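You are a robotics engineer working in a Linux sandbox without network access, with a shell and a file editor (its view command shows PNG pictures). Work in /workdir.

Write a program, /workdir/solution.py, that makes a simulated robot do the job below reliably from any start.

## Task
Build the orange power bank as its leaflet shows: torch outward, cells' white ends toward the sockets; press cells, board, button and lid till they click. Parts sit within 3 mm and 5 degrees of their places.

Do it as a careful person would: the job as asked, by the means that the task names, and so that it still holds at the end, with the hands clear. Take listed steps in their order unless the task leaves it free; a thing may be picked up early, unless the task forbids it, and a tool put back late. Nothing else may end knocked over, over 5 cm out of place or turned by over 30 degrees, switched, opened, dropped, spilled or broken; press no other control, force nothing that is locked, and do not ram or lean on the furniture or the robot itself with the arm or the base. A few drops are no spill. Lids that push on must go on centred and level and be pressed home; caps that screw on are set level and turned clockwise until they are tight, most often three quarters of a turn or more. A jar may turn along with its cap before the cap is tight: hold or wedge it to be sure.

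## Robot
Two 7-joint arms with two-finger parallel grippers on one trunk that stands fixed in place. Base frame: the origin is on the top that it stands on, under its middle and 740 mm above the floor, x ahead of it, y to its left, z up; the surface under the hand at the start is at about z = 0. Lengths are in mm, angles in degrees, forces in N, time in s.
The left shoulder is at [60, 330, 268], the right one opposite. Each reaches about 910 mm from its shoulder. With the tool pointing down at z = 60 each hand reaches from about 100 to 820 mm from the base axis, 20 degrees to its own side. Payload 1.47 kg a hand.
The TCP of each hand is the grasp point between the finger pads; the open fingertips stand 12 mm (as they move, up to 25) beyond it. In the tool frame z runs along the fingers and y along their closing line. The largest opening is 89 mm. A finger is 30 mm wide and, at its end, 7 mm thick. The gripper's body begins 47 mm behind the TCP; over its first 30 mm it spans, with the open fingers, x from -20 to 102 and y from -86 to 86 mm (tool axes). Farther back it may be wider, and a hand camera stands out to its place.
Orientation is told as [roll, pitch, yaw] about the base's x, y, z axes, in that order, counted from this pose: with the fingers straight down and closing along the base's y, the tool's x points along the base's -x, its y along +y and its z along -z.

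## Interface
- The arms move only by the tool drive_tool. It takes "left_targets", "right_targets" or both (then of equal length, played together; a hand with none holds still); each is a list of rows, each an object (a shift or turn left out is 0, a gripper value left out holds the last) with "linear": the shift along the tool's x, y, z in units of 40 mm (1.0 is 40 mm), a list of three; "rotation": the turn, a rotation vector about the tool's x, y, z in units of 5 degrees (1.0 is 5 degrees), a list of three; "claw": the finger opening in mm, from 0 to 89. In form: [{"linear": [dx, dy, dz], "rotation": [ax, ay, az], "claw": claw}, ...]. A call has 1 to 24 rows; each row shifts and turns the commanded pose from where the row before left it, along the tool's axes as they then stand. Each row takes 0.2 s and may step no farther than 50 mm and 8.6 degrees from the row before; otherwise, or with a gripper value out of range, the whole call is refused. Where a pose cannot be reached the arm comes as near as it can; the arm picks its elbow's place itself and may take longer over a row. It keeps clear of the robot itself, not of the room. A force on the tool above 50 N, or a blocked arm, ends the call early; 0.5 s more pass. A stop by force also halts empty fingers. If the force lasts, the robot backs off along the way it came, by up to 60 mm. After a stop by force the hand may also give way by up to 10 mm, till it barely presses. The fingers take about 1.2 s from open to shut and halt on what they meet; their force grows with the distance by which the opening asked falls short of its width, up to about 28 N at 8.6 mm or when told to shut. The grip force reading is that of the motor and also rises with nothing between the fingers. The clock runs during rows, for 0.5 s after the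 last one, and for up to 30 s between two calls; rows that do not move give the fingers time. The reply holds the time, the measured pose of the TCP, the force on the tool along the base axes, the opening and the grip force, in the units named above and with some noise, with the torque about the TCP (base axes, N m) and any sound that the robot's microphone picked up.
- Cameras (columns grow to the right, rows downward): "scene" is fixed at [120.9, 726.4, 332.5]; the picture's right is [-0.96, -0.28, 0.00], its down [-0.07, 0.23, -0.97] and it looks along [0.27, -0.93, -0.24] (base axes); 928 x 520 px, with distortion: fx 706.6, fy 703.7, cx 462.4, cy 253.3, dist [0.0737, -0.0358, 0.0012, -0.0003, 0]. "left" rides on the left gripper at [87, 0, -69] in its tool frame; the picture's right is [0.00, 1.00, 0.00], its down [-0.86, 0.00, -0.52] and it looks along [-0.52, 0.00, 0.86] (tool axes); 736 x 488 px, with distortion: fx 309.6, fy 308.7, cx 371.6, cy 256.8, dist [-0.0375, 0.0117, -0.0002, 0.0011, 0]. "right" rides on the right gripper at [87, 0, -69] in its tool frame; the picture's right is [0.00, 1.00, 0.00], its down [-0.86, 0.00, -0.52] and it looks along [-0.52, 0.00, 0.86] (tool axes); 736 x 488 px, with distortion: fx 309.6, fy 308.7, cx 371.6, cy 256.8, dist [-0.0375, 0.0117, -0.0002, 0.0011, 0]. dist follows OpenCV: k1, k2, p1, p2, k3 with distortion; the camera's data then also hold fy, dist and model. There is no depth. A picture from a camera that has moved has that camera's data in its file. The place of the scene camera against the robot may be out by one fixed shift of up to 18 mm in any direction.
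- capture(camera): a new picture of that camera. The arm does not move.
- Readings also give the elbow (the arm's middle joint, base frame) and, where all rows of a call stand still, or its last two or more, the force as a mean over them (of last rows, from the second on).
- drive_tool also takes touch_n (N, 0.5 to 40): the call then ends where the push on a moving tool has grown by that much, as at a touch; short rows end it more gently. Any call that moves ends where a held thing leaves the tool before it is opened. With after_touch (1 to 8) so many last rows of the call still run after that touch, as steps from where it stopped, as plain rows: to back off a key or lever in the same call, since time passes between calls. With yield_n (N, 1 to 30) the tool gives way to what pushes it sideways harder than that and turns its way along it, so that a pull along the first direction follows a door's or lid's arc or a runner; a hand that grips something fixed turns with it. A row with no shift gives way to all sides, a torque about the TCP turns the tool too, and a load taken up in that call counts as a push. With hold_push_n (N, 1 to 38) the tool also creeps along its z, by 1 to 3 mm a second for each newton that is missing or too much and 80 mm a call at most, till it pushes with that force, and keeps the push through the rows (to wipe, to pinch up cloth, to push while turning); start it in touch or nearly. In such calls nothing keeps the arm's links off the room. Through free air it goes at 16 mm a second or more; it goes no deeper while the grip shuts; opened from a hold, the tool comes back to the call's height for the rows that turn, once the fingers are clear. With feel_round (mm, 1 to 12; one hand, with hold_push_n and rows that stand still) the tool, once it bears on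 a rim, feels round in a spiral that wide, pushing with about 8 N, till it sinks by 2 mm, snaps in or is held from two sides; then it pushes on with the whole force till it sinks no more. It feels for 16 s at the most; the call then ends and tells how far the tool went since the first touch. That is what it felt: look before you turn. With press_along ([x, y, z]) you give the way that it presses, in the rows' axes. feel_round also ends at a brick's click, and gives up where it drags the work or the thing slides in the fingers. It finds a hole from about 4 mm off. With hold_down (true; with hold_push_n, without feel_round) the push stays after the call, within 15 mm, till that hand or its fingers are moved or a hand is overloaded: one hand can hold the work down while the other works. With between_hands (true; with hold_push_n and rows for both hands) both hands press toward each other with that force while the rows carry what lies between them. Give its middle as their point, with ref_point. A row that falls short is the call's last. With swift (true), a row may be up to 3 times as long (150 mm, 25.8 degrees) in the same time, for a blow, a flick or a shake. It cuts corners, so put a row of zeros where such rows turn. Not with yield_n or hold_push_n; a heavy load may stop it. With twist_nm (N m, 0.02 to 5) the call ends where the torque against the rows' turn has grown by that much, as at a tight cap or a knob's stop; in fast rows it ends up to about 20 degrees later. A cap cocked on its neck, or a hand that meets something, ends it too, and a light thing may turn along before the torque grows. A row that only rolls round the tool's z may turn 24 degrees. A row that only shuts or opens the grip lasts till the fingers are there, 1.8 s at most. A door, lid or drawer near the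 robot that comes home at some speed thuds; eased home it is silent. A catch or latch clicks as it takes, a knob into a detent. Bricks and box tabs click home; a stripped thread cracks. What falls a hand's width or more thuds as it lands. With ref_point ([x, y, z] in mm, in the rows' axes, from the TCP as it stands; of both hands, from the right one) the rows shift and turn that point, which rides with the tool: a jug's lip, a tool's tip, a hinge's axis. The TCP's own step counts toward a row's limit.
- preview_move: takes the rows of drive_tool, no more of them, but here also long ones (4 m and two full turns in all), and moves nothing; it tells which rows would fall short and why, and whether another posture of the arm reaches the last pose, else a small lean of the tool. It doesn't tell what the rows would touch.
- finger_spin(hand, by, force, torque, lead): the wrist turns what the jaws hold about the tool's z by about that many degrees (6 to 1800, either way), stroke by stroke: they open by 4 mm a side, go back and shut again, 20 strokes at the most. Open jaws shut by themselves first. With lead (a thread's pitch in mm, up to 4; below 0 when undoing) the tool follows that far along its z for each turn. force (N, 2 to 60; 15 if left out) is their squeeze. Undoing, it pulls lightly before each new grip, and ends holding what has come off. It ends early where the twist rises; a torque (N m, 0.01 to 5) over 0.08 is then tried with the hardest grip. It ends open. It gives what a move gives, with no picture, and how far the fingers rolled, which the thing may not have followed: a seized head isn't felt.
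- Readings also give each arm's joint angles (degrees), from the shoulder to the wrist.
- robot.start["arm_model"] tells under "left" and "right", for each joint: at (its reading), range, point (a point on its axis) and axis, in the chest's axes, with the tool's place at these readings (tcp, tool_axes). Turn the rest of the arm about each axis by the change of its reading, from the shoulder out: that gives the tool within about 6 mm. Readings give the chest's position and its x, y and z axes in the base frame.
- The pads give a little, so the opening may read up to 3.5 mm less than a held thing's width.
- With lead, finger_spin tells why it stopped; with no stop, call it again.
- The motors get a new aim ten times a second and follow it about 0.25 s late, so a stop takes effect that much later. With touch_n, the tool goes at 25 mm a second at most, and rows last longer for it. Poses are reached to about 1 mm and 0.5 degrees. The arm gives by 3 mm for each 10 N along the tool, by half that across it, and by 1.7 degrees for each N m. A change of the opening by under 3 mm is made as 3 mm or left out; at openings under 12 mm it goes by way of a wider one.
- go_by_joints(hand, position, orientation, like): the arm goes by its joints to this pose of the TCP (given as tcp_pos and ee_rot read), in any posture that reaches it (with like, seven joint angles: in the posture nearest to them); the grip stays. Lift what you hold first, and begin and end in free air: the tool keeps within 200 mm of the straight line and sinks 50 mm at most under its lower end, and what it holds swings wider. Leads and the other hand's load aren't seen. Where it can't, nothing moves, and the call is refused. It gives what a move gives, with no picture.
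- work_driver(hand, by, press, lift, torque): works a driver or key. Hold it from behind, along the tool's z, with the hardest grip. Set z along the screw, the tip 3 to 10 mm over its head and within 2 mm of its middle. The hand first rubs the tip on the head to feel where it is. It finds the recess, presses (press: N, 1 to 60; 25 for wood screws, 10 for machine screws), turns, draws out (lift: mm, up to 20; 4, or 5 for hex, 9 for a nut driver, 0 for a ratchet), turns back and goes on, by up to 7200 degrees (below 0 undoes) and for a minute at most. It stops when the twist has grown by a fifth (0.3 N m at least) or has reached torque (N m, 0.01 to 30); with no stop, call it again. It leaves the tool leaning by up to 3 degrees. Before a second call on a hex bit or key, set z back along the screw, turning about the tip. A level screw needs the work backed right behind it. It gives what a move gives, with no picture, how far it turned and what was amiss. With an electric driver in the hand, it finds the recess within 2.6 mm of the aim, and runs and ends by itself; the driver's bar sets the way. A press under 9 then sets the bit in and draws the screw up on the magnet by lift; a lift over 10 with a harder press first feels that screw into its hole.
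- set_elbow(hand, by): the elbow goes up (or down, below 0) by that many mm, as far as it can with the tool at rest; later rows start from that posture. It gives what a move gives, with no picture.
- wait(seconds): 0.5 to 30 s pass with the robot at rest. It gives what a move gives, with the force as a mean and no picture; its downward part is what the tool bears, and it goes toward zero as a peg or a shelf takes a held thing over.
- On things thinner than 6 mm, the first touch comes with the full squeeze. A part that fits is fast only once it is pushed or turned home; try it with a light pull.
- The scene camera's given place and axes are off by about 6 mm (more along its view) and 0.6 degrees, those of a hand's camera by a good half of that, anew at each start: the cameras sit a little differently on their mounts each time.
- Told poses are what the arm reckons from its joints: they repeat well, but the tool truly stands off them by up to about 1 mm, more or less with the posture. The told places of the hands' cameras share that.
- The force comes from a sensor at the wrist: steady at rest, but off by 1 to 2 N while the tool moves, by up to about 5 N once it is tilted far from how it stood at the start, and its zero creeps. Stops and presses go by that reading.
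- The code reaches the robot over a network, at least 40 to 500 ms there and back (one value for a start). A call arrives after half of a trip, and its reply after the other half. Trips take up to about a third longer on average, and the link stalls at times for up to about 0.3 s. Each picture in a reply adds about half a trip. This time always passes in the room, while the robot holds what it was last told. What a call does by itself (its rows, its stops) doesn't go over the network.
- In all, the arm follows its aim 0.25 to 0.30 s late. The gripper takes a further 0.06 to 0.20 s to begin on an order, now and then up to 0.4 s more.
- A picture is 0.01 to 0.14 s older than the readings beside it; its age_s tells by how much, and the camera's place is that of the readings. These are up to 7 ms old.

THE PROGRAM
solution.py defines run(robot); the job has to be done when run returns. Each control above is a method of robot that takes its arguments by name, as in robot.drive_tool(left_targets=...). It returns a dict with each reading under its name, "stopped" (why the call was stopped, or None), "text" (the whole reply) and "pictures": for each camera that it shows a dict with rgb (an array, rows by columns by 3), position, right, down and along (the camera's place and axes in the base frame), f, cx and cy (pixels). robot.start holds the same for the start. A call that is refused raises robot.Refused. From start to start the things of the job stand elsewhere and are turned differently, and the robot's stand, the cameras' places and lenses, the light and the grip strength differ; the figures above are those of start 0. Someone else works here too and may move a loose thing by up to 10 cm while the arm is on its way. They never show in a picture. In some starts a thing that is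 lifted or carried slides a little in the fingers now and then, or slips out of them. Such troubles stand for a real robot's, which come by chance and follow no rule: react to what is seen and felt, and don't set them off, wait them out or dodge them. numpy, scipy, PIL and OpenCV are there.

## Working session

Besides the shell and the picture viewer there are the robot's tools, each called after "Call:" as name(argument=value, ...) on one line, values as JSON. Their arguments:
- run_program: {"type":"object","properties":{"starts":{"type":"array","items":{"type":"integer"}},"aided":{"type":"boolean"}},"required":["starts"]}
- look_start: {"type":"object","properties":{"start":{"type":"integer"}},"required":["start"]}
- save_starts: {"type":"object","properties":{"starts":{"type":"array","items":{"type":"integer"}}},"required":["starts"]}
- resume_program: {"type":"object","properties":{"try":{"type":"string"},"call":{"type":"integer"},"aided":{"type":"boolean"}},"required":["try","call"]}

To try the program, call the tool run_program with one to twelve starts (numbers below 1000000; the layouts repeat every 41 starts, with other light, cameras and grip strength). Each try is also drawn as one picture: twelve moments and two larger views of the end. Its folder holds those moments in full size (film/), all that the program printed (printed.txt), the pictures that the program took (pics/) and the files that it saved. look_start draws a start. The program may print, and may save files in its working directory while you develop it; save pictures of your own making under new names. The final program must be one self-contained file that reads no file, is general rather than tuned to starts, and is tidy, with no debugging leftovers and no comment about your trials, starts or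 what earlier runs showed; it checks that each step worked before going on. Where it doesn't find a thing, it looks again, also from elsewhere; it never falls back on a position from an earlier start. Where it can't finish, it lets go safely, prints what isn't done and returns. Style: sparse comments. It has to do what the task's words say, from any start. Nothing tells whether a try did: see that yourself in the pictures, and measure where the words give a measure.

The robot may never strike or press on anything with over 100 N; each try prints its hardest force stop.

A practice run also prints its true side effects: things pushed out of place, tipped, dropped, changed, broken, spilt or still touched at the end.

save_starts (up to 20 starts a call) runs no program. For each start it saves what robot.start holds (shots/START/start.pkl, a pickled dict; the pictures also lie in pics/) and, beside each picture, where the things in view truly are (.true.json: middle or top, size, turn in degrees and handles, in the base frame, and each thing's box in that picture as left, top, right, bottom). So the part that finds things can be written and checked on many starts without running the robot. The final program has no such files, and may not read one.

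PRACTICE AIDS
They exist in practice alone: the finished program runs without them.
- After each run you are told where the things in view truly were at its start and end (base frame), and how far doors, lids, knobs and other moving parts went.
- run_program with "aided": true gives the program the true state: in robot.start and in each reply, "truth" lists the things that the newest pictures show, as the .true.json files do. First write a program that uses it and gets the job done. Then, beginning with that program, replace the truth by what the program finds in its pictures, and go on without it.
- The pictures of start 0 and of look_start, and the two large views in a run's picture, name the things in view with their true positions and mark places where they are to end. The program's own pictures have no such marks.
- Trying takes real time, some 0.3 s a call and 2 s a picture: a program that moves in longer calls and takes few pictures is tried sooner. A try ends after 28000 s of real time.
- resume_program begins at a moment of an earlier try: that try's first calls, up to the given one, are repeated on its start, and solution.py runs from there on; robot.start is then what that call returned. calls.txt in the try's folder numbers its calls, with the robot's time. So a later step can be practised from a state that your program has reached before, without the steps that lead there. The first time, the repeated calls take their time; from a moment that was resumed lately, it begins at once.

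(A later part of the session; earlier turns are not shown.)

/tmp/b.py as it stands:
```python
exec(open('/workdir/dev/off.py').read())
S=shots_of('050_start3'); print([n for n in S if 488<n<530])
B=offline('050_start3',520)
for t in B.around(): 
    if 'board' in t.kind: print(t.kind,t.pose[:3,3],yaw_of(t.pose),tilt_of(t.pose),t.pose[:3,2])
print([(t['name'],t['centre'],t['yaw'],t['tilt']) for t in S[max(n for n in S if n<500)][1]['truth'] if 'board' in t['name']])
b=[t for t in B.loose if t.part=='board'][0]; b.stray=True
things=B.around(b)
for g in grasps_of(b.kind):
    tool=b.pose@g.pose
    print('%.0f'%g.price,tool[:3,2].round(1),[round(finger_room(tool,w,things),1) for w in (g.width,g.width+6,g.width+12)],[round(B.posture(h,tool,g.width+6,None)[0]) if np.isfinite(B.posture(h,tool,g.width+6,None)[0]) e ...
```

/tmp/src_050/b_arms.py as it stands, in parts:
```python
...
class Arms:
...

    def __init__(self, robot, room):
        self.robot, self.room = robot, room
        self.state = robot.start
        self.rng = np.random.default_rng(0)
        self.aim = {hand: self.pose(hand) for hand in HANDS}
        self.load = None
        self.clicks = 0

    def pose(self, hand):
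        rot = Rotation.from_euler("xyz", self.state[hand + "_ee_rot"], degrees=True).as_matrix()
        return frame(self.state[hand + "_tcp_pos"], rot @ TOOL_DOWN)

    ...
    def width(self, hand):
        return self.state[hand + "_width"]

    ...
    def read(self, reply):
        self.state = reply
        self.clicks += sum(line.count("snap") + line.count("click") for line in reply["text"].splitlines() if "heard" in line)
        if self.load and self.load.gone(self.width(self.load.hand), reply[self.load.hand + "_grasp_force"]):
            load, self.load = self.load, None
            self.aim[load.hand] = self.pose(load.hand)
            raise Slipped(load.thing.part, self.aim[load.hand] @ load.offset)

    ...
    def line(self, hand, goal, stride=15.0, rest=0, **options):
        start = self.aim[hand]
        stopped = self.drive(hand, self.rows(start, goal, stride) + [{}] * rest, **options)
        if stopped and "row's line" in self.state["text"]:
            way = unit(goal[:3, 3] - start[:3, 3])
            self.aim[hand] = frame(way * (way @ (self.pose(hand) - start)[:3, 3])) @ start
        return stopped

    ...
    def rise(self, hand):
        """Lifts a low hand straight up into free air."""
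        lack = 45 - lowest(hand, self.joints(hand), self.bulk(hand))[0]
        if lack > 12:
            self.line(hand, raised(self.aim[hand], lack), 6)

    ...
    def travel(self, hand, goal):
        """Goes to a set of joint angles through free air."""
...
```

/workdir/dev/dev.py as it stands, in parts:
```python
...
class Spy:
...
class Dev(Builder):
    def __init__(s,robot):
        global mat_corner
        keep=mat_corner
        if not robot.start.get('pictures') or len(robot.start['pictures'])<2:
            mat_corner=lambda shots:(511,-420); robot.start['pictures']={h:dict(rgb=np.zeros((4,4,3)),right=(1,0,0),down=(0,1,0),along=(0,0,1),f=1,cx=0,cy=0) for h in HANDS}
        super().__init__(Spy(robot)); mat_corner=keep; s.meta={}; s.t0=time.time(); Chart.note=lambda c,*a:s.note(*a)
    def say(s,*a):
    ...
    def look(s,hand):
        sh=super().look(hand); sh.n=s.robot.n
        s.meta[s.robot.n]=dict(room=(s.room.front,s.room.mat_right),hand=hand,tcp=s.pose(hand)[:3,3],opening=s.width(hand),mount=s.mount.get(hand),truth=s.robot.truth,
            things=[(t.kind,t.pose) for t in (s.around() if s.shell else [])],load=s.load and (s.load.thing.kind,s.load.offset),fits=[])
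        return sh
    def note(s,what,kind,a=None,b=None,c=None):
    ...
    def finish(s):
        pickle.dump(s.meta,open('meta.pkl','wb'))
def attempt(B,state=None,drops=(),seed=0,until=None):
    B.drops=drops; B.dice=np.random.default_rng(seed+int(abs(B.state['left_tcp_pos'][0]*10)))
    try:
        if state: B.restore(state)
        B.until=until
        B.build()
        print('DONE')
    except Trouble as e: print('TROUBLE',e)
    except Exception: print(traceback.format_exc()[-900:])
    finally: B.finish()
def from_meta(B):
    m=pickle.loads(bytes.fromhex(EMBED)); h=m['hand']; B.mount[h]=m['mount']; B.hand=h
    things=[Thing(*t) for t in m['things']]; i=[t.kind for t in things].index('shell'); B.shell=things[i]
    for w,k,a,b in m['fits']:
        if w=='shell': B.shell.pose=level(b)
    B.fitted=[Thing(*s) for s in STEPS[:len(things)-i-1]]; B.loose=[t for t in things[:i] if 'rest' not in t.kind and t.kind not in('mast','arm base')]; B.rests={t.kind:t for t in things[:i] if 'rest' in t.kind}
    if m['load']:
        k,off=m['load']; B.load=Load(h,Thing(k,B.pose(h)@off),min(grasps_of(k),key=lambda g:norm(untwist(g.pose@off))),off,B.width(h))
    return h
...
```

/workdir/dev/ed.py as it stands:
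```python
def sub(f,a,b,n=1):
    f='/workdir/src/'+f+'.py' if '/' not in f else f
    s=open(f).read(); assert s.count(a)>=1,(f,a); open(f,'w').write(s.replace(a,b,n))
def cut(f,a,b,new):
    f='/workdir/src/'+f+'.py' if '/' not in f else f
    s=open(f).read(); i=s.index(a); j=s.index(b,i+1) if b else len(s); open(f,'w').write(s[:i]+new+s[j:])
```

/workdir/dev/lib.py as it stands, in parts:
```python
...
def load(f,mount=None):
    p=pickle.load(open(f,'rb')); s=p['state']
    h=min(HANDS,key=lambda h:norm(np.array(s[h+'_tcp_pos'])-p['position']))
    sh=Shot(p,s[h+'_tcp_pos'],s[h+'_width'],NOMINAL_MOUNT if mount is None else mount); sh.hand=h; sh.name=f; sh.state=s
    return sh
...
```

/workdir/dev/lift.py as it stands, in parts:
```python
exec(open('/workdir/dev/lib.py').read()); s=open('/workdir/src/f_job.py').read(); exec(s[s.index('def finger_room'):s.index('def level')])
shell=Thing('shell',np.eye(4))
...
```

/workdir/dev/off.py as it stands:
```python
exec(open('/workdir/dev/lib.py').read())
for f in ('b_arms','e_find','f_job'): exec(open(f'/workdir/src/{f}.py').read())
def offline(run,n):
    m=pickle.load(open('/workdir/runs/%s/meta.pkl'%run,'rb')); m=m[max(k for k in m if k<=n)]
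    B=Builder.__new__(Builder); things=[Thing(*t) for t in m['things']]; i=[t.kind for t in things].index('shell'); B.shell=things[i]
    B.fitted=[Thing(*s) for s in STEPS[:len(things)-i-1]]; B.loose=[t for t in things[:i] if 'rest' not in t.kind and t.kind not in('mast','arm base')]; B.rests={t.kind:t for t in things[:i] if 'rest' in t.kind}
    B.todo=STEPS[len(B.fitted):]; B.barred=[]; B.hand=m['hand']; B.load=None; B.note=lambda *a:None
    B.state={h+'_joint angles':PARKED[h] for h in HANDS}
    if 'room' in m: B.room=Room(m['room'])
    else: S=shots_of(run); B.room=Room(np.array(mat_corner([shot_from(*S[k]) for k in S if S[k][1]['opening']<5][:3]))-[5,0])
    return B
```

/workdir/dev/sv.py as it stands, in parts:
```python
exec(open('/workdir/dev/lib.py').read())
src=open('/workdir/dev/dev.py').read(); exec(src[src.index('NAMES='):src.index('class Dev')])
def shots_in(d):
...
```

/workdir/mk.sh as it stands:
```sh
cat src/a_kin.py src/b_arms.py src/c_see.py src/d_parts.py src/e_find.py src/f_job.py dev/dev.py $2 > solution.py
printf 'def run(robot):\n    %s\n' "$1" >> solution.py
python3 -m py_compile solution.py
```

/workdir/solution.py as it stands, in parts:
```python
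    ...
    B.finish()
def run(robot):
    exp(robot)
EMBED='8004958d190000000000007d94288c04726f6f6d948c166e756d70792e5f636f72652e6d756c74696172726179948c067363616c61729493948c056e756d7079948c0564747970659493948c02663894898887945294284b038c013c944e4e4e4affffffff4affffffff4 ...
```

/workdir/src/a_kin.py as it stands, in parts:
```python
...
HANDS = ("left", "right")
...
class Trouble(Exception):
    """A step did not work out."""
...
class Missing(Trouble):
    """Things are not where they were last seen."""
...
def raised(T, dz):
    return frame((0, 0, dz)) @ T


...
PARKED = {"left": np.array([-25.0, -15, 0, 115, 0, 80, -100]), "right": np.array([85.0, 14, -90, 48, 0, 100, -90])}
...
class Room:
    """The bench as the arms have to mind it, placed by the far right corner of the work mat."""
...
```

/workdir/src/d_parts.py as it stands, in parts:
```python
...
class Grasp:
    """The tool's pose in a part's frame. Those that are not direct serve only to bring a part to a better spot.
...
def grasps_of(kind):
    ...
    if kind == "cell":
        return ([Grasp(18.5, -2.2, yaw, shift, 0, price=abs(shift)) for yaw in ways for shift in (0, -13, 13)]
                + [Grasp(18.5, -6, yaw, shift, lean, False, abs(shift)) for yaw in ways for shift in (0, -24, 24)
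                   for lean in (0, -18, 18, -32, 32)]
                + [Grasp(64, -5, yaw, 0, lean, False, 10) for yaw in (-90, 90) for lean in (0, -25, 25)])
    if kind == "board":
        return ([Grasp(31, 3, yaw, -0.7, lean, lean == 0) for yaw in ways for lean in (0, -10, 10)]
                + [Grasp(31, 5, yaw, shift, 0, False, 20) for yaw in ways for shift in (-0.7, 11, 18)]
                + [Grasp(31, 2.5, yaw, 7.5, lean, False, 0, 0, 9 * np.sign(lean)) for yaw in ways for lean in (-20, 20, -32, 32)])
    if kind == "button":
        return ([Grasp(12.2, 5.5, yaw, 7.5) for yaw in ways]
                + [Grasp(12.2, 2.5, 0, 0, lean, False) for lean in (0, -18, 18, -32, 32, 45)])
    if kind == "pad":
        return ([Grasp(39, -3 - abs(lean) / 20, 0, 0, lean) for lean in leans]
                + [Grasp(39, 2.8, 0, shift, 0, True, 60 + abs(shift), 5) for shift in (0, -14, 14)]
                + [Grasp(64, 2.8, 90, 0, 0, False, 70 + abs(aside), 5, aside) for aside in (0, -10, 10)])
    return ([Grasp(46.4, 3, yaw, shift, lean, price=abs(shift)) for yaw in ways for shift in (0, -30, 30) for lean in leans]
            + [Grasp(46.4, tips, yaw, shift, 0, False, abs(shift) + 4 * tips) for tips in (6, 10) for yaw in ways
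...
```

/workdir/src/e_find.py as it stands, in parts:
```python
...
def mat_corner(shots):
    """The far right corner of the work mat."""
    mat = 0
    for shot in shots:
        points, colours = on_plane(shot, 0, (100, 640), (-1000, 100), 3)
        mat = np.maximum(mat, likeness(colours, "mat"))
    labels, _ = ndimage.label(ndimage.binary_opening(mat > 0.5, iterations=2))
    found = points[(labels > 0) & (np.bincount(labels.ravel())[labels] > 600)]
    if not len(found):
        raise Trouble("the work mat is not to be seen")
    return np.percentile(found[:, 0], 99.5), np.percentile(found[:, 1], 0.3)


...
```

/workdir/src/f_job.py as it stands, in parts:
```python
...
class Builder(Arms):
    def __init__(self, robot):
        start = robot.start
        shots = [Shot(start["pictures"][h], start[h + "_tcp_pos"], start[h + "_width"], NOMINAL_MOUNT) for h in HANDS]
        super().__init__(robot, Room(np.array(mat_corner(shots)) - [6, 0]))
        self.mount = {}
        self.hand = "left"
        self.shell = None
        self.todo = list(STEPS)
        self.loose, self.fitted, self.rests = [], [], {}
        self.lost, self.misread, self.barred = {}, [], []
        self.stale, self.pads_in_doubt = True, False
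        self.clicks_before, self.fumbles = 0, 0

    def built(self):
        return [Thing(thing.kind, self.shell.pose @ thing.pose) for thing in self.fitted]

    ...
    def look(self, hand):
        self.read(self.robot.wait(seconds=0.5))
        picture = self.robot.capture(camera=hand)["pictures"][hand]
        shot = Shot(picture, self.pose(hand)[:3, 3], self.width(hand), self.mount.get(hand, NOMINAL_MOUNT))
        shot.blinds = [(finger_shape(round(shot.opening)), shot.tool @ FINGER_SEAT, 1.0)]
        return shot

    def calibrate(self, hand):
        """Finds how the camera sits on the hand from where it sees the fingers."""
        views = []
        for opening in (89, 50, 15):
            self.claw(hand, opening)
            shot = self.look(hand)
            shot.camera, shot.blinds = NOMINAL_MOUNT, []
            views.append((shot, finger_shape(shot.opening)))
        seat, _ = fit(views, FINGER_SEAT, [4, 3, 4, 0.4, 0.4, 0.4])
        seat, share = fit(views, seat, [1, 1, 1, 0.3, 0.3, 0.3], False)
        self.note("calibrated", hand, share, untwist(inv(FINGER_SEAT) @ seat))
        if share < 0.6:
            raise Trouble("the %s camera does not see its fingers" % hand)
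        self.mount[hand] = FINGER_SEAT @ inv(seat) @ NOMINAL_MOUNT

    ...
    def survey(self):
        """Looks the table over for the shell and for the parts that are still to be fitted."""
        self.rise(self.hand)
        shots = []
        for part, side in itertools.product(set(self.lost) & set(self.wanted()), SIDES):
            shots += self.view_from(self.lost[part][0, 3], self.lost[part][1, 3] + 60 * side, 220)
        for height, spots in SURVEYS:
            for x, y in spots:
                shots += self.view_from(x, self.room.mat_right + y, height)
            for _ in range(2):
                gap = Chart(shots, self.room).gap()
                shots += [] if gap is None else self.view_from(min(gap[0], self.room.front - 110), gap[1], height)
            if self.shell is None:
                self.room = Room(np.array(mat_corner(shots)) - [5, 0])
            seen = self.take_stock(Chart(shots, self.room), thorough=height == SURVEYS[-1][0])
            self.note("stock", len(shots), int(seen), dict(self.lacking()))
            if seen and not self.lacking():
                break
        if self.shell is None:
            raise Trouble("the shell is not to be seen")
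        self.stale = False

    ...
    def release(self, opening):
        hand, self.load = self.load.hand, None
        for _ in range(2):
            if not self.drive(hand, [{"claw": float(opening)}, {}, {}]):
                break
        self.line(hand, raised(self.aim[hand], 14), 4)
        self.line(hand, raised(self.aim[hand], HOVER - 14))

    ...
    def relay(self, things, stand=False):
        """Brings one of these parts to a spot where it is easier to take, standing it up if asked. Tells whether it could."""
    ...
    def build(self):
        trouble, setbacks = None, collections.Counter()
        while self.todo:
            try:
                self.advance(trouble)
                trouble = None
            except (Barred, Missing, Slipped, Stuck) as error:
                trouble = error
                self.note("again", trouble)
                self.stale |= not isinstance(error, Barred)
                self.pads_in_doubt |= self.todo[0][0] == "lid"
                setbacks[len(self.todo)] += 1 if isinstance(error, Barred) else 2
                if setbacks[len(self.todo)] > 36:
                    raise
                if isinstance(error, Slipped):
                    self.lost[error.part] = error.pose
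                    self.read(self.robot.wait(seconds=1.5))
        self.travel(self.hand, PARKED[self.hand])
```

View /workdir/pics/t.png

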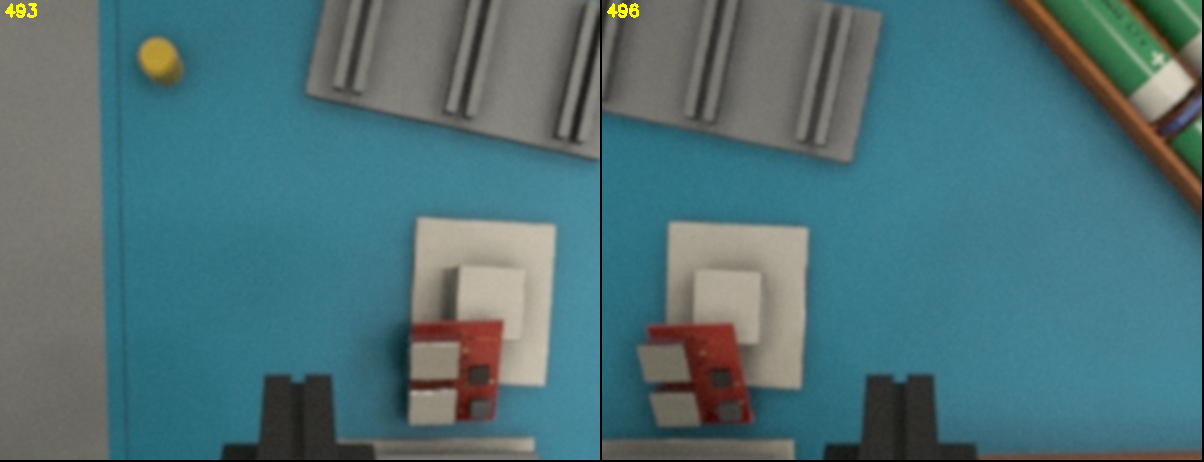

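```bash
cd /workdir; python3 - <<'E'
exec(open('/workdir/dev/ed.py').read())
sub('d_parts','''for yaw in ways for lean in (-20, 20, -32, 32)])''','''for yaw in ways for lean in (-20, 20, -32, 32)]
                + [Grasp(30.5, 2.3, yaw, 0, 0, False, 60 + abs(aside), 4.5, aside) for yaw in (-90, 90) for aside in (0, -12, 12)])''')
E
cat >> /tmp/b.py <<'E'
B.note=print; B.take=lambda p:print('take',p.grasp.width,p.cost); B.set_down=lambda p:print('put',p.pose[:3,3])
B.note=lambda *a:None
print(B.relay([b]))
E
python3 /tmp/b.py | tail -9
```

```text
60 [-0.4  0.  -0.9] [np.float64(0.1), np.float64(-0.2), np.float64(-0.1)] ['-', 5]
72 [-0.4  0.  -0.9] [np.float64(1.9), np.float64(2.1), np.float64(2.7)] ['-', 4]
72 [-0.4  0.  -0.9] [np.float64(-1.5), np.float64(-1.5), np.float64(-1.4)] ['-', 9]
60 [-0.4  0.  -0.9] [np.float64(0.4), np.float64(0.1), np.float64(0.4)] ['-', 3]
72 [-0.4  0.  -0.9] [np.float64(-1.5), np.float64(-1.4), np.float64(-1.4)] ['-', 3]
72 [-0.4  0.  -0.9] [np.float64(1.7), np.float64(2.2), np.float64(2.9)] ['-', 3]
take 30.5 154.15145175953043
put [ 275. -420.    0.]
True
```

```bash
cd /workdir; python3 - <<'E'
exec(open('/workdir/dev/ed.py').read())
sub('b_arms','''    def __init__(self, robot, room):
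        self.robot, self.room = robot, room
''','''    def __init__(self, robot):
        self.robot, self.room = robot, None
''')
cut('f_job','''        start = robot.start
''','''        self.mount = {}
''','''        super().__init__(robot)
''')
sub('f_job','''    def calibrate(self, hand):''','''    def find_room(self):
        """Places the room by the work mat, as the hands see it from where they stand or from higher up."""
        for _ in range(3):
            with contextlib.suppress(Missing):
                return Room(np.array(mat_corner([self.look(hand) for hand in HANDS])) - [6, 0])
            for hand in HANDS:
                self.line(hand, raised(self.aim[hand], 30))
        raise Trouble("the work mat is not to be seen")

    def calibrate(self, hand):''')
sub('e_find','raise Trouble("the work mat is not to be seen")','raise Missing("the work mat is not to be seen")')
sub('f_job','raise Trouble("the shell is not to be seen")','raise Missing("the shell is not to be seen")')
sub('f_job','''        trouble, setbacks = None, collections.Counter()
''','''        self.room = self.room or self.find_room()
        trouble, setbacks = None, collections.Counter()
''')
sub('f_job','except (Barred, Missing, Slipped, Stuck) as error:','except (Barred, Missing, Slipped, Stuck, self.robot.Refused) as error:')
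cut('f_job','''        self.travel(self.hand, PARKED[self.hand])
''',None,'') if False else None
s=open('src/f_job.py').read()
old='''                    self.read(self.robot.wait(seconds=1.5))
        self.travel(self.hand, PARKED[self.hand])
'''
assert s.endswith(old)
s=s[:-len(old)]+'''                    self.read(self.robot.wait(seconds=1.5))

    def let_down(self):
        hand = self.load.hand
        self.line(hand, raised(self.aim[hand], -self.aim[hand][2, 3]), 3, touch_n=4)
        self.release(min(self.width(hand) + 10, 89))

    def withdraw(self):
        """Sets down what a hand still holds and takes the hand away."""
        for way in (self.put_back, self.let_down):
            with contextlib.suppress(Trouble, self.robot.Refused):
                if self.load:
                    way()
        with contextlib.suppress(Trouble, self.robot.Refused):
            if self.room:
                self.rise(self.hand)
                self.travel(self.hand, PARKED[self.hand])
'''
open('src/f_job.py','w').write(s)
open('src/g_run.py','w').write('''

def run(robot):
    builder = Builder(robot)
    try:
        builder.build()
        print("The power bank is built.")
    except (Trouble, robot.Refused) as error:
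        print("Not finished: %s. Still to fit: %s." % (error, ", ".join(kind for kind, _ in builder.todo)))
    builder.withdraw()
''')
cut('dev/dev.py','''        global mat_corner
''','''s.meta={}''','''        super().__init__(Spy(robot)); ''')
sub('dev/dev.py',"dict(room=(s.room.front,s.room.mat_right),","dict(room=(s.room.front,s.room.mat_right) if s.room else (511,-420),")
sub('dev/dev.py',"""    finally: B.finish()
""","""    finally: B.withdraw(); B.finish()
""")
sub('dev/dev.py',"B.mount[h]=m['mount']; B.hand=h","B.mount[h]=m['mount']; B.hand=h; B.room=Room(m['room'])")
E
cat > final.sh <<'E'
cat src/a_kin.py src/b_arms.py src/c_see.py src/d_parts.py src/e_find.py src/f_job.py src/g_run.py | grep -v '^ *self\.note(' > solution.py
python3 -m py_compile solution.py
E
sh final.sh; grep -n "note" solution.py; wc solution.py; cat src/c_see.py
```

```text
  2062  13898 108063 solution.py
# ---------------------------------------------------------------- shapes

class Solid:
    """A convex prism: an anticlockwise outline drawn out along one axis."""

    def __init__(self, outline, low, high, axis=2, paint="orange", smooth=False):
        outline, n = np.asarray(outline, float), len(outline)
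        order = np.argsort([(axis + 1) % 3, (axis + 2) % 3, axis])
        side = unit(np.roll(outline, -1, 0) - outline)
        self.corners = np.vstack([np.c_[outline, np.full(n, h)] for h in (low, high)])[:, order]
        self.normals = np.vstack([np.c_[side[:, 1], -side[:, 0], np.zeros(n)], -UP, UP])[:, order]
        self.offsets = (self.corners @ self.normals.T).max(0)
        self.paint = paint
        self.edges = []
        for i in range(n):
            j = (i + 1) % n
            self.edges += [(i, j, i, n, False), (n + i, n + j, i, n + 1, False), (j, n + j, i, j, smooth)]

    def moved(self, T):
        solid = copy.copy(self)
        solid.corners, solid.normals = apply(T, self.corners), self.normals @ T[:3, :3].T
        solid.offsets = (solid.corners @ solid.normals.T).max(0)
        return solid


def box(x, y, z, paint="orange"):
    (x0, x1), (y0, y1) = sorted(x), sorted(y)
    return Solid([(x0, y0), (x1, y0), (x1, y1), (x0, y1)], min(z), max(z), 2, paint)


def drum(radius, span, axis, paint, centre=(0, 0), sides=24):
    a = np.linspace(0, 2 * np.pi, sides, endpoint=False)
    return Solid(radius * np.c_[np.cos(a), np.sin(a)] + centre, *sorted(span), axis, paint, smooth=True)


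def slab(u, v, cut, span, axis, paint, facets=1):
    """A rectangle with its corners cut or rounded, drawn out along an axis."""
    outline = []
    for k, centre in enumerate([(u[1] - cut, v[1] - cut), (u[0] + cut, v[1] - cut), (u[0] + cut, v[0] + cut), (u[1] - cut, v[0] + cut)]):
        a = np.radians(90 * k + np.linspace(0, 90, facets + 1))
        outline += list(centre + cut * np.c_[np.cos(a), np.sin(a)])
    return Solid(outline, *sorted(span), axis, paint, smooth=facets > 1)


class Shape:
    """Solids, with points along those of their edges that can show. Blinds only hide."""

    def __init__(self, solids, spacing=2.0, blinds=()):
        self.solids = solids
        every = list(solids) + list(blinds)
        self.normals = np.vstack([s.normals for s in every])
        self.offsets = np.concatenate([s.offsets for s in every])
        self.firsts = np.cumsum([0] + [len(s.offsets) for s in every[:-1]])
        self.corners = np.vstack([s.corners for s in solids])
        self.hull = np.vstack([s.corners for s in every])
        rows, base = [], 0
        for k, s in enumerate(solids):
            for a, b, f, g, smooth in s.edges:
                count = max(1, int(round(norm(s.corners[a] - s.corners[b]) / spacing)))
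                rows += [(base + a, base + b, self.firsts[k] + f, self.firsts[k] + g, smooth, k, (i + 0.5) / count) for i in range(count)]
            base += len(s.corners)
        rows = np.array(rows)
        a, b, f, g = rows[:, :4].astype(int).T
        points = self.corners[a] + rows[:, 6:] * (self.corners[b] - self.corners[a])
        beside = [self.distance(points + 0.08 * (p * self.normals[f] + q * self.normals[g])) < 0 for p, q in ((1, -1), (-1, 1), (1, 1))]
        keep = ~np.any(beside, 0)
        self.ends, self.share, self.points = np.c_[a, b][keep], rows[keep, 6:], points[keep]
        self.tangents = unit(self.corners[b] - self.corners[a])[keep]
        self.faces = np.stack([self.normals[f], self.normals[g]], 1)[keep]
        self.smooth = rows[keep, 4] > 0
        self.paints = np.array([s.paint for s in solids])[rows[keep, 5].astype(int)]

    def distance(self, points):
        return np.maximum.reduceat(points @ self.normals.T - self.offsets, self.firsts, 1).min(1)

    def hides(self, eye, points, margin=-0.05):
        """Whether the shape, grown by the margin, stands between the eye and each point."""
        out = (points @ self.normals.T - self.offsets - margin).astype(np.float32)
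        rate = ((eye - points) @ self.normals.T).astype(np.float32)
        rate[rate == 0] = 1e-6
        t = -out / rate
        enter = np.maximum.reduceat(np.where(rate < 0, t, 0), self.firsts, 1)
        leave = np.minimum.reduceat(np.where(rate > 0, t, 1), self.firsts, 1)
        return (enter < leave).any(1)


# ---------------------------------------------------------------- cameras

NOMINAL_MOUNT = frame((86.8, 0, -68.8), turn_about(1, -31.15) @ turn_about(2, 90))


def sample(image, uv):
    grid = uv.reshape(len(uv), -1, 2).astype(np.float32)
    return cv2.remap(image, grid, None, cv2.INTER_LINEAR, borderMode=cv2.BORDER_REPLICATE).reshape(uv.shape[:-1] + (3,))


class Shot:
    """A hand camera's picture, with the tool's pose and opening as it was taken."""

    def __init__(self, picture, tcp, opening, mount):
        self.rgb = np.asarray(picture["rgb"], np.float32)
        axes = Rotation.from_matrix(np.array([picture[k] for k in ("right", "down", "along")], float).T).as_matrix()
        self.tool = frame(tcp, axes @ NOMINAL_MOUNT[:3, :3].T)
        self.camera = self.tool @ mount
        self.opening = opening
        self.focal = np.array([picture["f"], picture.get("fy", picture["f"])], float)
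        self.centre = np.array([picture["cx"], picture["cy"]], float)
        self.dist = np.array(picture.get("dist", np.zeros(5)), float)
        self.size = np.array(self.rgb.shape[1::-1])
        self.blinds = []

    def among(self, things, margin=0.25):
        shot = copy.copy(self)
        shot.blinds = self.blinds + [(thing.shape, thing.pose, margin) for thing in things]
        return shot

    def pixels(self, points):
        c = (points - self.camera[:3, 3]) @ self.camera[:3, :3]
        x, y = np.moveaxis(np.clip(c[..., :2] / np.maximum(c[..., 2:], 1), -2.5, 2.5), -1, 0)
        k1, k2, p1, p2, k3 = self.dist
        r = np.minimum(x * x + y * y, 3)
        gain = 1 + r * (k1 + r * (k2 + r * k3))
        return np.stack([x * gain + 2 * p1 * x * y + p2 * (r + 2 * x * x),
                         y * gain + p1 * (r + 2 * y * y) + 2 * p2 * x * y], -1) * self.focal + self.centre

    def colours(self, uv):
        return sample(self.rgb, uv)

    def shows(self, points):
        uv = self.pixels(points)
        seen = ((uv > 4) & (uv < self.size - 5)).all(1)
        for shape, pose, margin in self.blinds:
            back = inv(pose)
            seen[seen] = ~shape.hides(apply(back, self.camera[:3, 3]), apply(back, points[seen]), margin)
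        return seen


# ---------------------------------------------------------------- fitting

HUES = {"orange": (50, 17), "red": (27, 15), "yellow": (80, 16), "green": (168, 24), "blue": (258, 17), "mat": (220, 18)}

TONES = {"chalk": (75, 110, 900, 999), "foam": (45, 60, 100, 125), "soot": (-9, 0, 55, 75)}  # greys, where the mat shows 90


def ramp(value, low, high):
    return np.clip((value - low) / (high - low), 0, 1)


def likeness(rgb, paint):
    """How well colours go with a paint, from 0 to 1, in light or shade."""
    r, g, b = np.moveaxis(rgb, -1, 0)
    total = r + g + b + 30
    u, v = (r - g) / total, ((r + g) / 2 - b) / total
    chroma = np.hypot(u, v)
    if paint in HUES:
        hue, spread = HUES[paint]
        return ramp(chroma, 0.06, 0.13) * ramp(np.abs(wrap(np.degrees(np.arctan2(v, u)) - hue)), 1.3 * spread, 0.7 * spread)
    if paint == "black":
        return ramp(total, 260, 150)
    if paint in TONES:
        return ramp(chroma, 0.16, 0.09) * np.interp(rgb.mean(-1), TONES[paint], (0, 1, 1, 0))
    return ramp(chroma, 0.16, 0.09) if paint in ("white", "grey") else np.ones_like(total)


def visible_edges(shot, shape, pose):
    """The edge points in view: their indices, pixels, outward normals and whether they are on the outline."""
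    eye = apply(inv(pose), shot.camera[:3, 3])
    sight = unit(eye - shape.points)
    facing = (shape.faces * sight[:, None]).sum(2)
    rim = facing.min(1) <= 0
    index = np.flatnonzero((facing.max(1) > 0) & (rim | ~shape.smooth) & (np.abs((sight * shape.tangents).sum(1)) < 0.95))
    index = index[~shape.hides(eye, shape.points[index])]
    index = index[shot.shows(apply(pose, shape.points[index]))]
    points = shape.points[index]
    side = unit(np.cross(sight[index], shape.tangents[index]))
    side *= np.where((side * shape.faces[index].sum(1)).sum(1) < 0, -1, 1)[:, None]
    uv, ahead, aside = (shot.pixels(apply(pose, p)) for p in (points, points + 0.1 * shape.tangents[index], points + 0.1 * side))
    normal = unit(ahead - uv)[:, ::-1] * [1, -1]
    normal *= np.where((normal * (aside - uv)).sum(1) < 0, -1, 1)[:, None]
    return index, uv, normal, rim[index] & ~shape.hides(eye, eye + 3 * (points + 0.7 * side - eye))


def edge_evidence(shot, shape, pose, reach):
    """Per edge point: how it moves across its edge with the pose, and places and strengths of edges near it."""
    index, uv, normal, outline = visible_edges(shot, shape, pose)
    keep = outline | (shape.paints[index] != "black")
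    index, uv, normal, outline = index[keep], uv[keep], normal[keep], outline[keep]
    steps = np.arange(-reach - 2, reach + 2.1, 0.5)
    if len(index) < 4:
        return np.zeros((0, 6)), *np.zeros((2, 0, len(steps) - 8)), np.zeros(0)
    along = normal[:, None, None, ::-1] * [1, -1] * np.arange(-2.5, 3)[:, None]
    colours = shot.colours(uv[:, None, None] + steps[:, None, None] * normal[:, None, None] + along).mean(2)
    slope = norm(colours[:, 2:] - colours[:, :-2])
    left, mid, right = slope[:, 2:-4], slope[:, 3:-3], slope[:, 4:-2]
    top = (mid > left) & (mid >= right)
    places = steps[4:-4] + top * 0.25 * (left - right) / np.minimum(left - 2 * mid + right, -1e-9)
    inside, outside = colours[:, :-8], colours[:, 8:]
    contrast = (0.6 * mid + 0.15 * norm(outside - inside)) / (colours[:, 4:-4].mean(2) + 30)
    lighter = (inside - outside).sum(2) / ((inside + outside).sum(2) + 60)
    fitting = np.ones(top.shape)
    for paint in set(shape.paints[index]):
        rows = shape.paints[index] == paint
        near, far = likeness(inside[rows], paint), likeness(outside[rows], paint)
        if paint == "black":
            step = near * ramp(-lighter[rows], 0, 0.1)
        elif paint == "white":
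            step = near * np.maximum(ramp(lighter[rows], -0.02, 0.08), 1 - far)
        else:
            step = near * (1 - (0.75 if paint in HUES else 0.3) * far)
        fitting[rows] = np.where(outline[rows, None], step, np.maximum(near, far))
    strength = top * contrast ** 2 / (contrast ** 2 + 0.1 ** 2) * (0.08 + 0.92 * fitting)
    moved = [shot.pixels(apply(pose @ twist(0.01 * d), shape.points[index])) for d in np.eye(6)]
    return ((np.array(moved) - uv) * normal).sum(2).T / 0.01, places, strength, np.where(outline, 1.0, 0.5)


def best_offset(J, strength, weight, sigma, reach):
    """Searches the prior's range for the twist that brings most points onto edges."""
    rng = np.random.default_rng(1)
    leverage = (J @ np.linalg.inv(J.T @ J / len(J) + np.diag(1 / sigma ** 2)) * J).sum(1)
    some = np.argsort(rng.uniform(size=len(J)) / (leverage + 1e-6))[:300]
    weight = weight * (leverage + 0.5) ** (0.8 if len(J) <= 300 else 0.4)
    J, strength, weight = J[some], strength[some], weight[some]
    tries = np.vstack([np.zeros(6), 1.2 * sigma * rng.normal(size=(900, 6))])
    blur = max(reach / 6, 1.5)
    while True:
        kernel = np.exp(-0.5 * (np.arange(-6 * blur, 6 * blur + 0.1) / (2 * blur)) ** 2)
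        spread = ndimage.grey_dilation(np.log(strength + 1e-3), structure=np.log(kernel)[None], mode="constant", cval=-9)
        cell = np.clip(np.rint(2 * (tries @ J.T + reach)), 0, strength.shape[1] - 1).astype(int)
        score = np.exp(spread)[np.arange(len(J)), cell] @ weight / weight.sum() - 0.006 * ((tries / sigma) ** 2).sum(1)
        best = tries[np.argsort(-score)[:30]]
        if blur <= 1.0:
            return best[0]
        jitter = np.linalg.cholesky(np.linalg.inv(J.T @ J / len(J) / (0.6 * blur) ** 2 + np.diag(4 / sigma ** 2)))
        tries = np.vstack([best, np.repeat(best, 15, 0) + rng.normal(size=(450, 6)) @ jitter.T])
        blur = max(1.0, np.round(1.3 * blur) / 2)


def outline_misfit(shot, shape, pose):
    """How badly a shape's outline suits a picture, whatever its exact place in it."""
    J, places, strength, weight = edge_evidence(shot, shape, pose, 3)
    rows = (weight == 1) & (strength.max(1) > 0.3)
    if rows.sum() < 20:
        return 1.0
    A, offsets = np.c_[J[rows][:, [0, 1, 2, 5]], np.ones(rows.sum())], places[rows, strength[rows].argmax(1)]
    miss = np.zeros(len(A))
    for _ in range(3):
        trust = 1 / np.hypot(1, 2 * miss)
        miss = offsets - A @ np.linalg.lstsq(A * trust[:, None], offsets * trust, rcond=None)[0]
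    return np.log1p((miss / 0.3) ** 2).mean()


def fit(views, guess, sigma, search=True):
    """The pose near the guess whose edges suit the (shot, shape) views best, and the share of edges found.

    sigma says how far off the guess may be, along and about its own axes."""
    sigma, x = np.array(sigma, float), np.zeros(6)
    reach, share = 3, 0.0
    if search:
        J = np.vstack([edge_evidence(shot, shape, guess, 0)[0] for shot, shape in views])
        reach = int(np.clip(2.5 * np.percentile(norm(J * sigma), 80), 4, 40)) if len(J) else 4
    for stage in range(4):
        found = [edge_evidence(shot, shape, guess @ twist(x), reach) for shot, shape in views]
        J, places, strength, weight = (np.concatenate(part) for part in zip(*found))
        if len(J) < 8:
            return guess, 0.0
        if search and stage == 0:
            x, reach = best_offset(J, strength, weight, sigma, reach), 4
            continue
        trust = np.concatenate([np.full(len(f[0]), min(1.0, 70 / max(len(f[0]), 1))) for f in found])
        step = np.zeros(6)
        for blur in ((1.6, 1.3, 1.1), (1.2, 1.0, 0.9), (0.9, 0.8, 0.8))[max(stage - 1, 0)]:
            pull = strength * np.exp(-0.5 * ((places - (J @ step)[:, None]) / blur) ** 2)
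            total = pull.sum(1)
            w = trust * total / (total + 0.3)
            target = (pull * places).sum(1) / (total + 1e-9)
            step = np.linalg.solve((J.T * w) @ J + np.diag(1 / sigma ** 2), (J.T * w) @ target - x / sigma ** 2)
        x = x + step
        share = ramp(total, 0.05, 0.4) @ weight / weight.sum()
    return guess @ twist(x), share
```

```bash
cd /workdir; sh mk.sh 'attempt(Dev(robot))'
```

```text
(no output)
```

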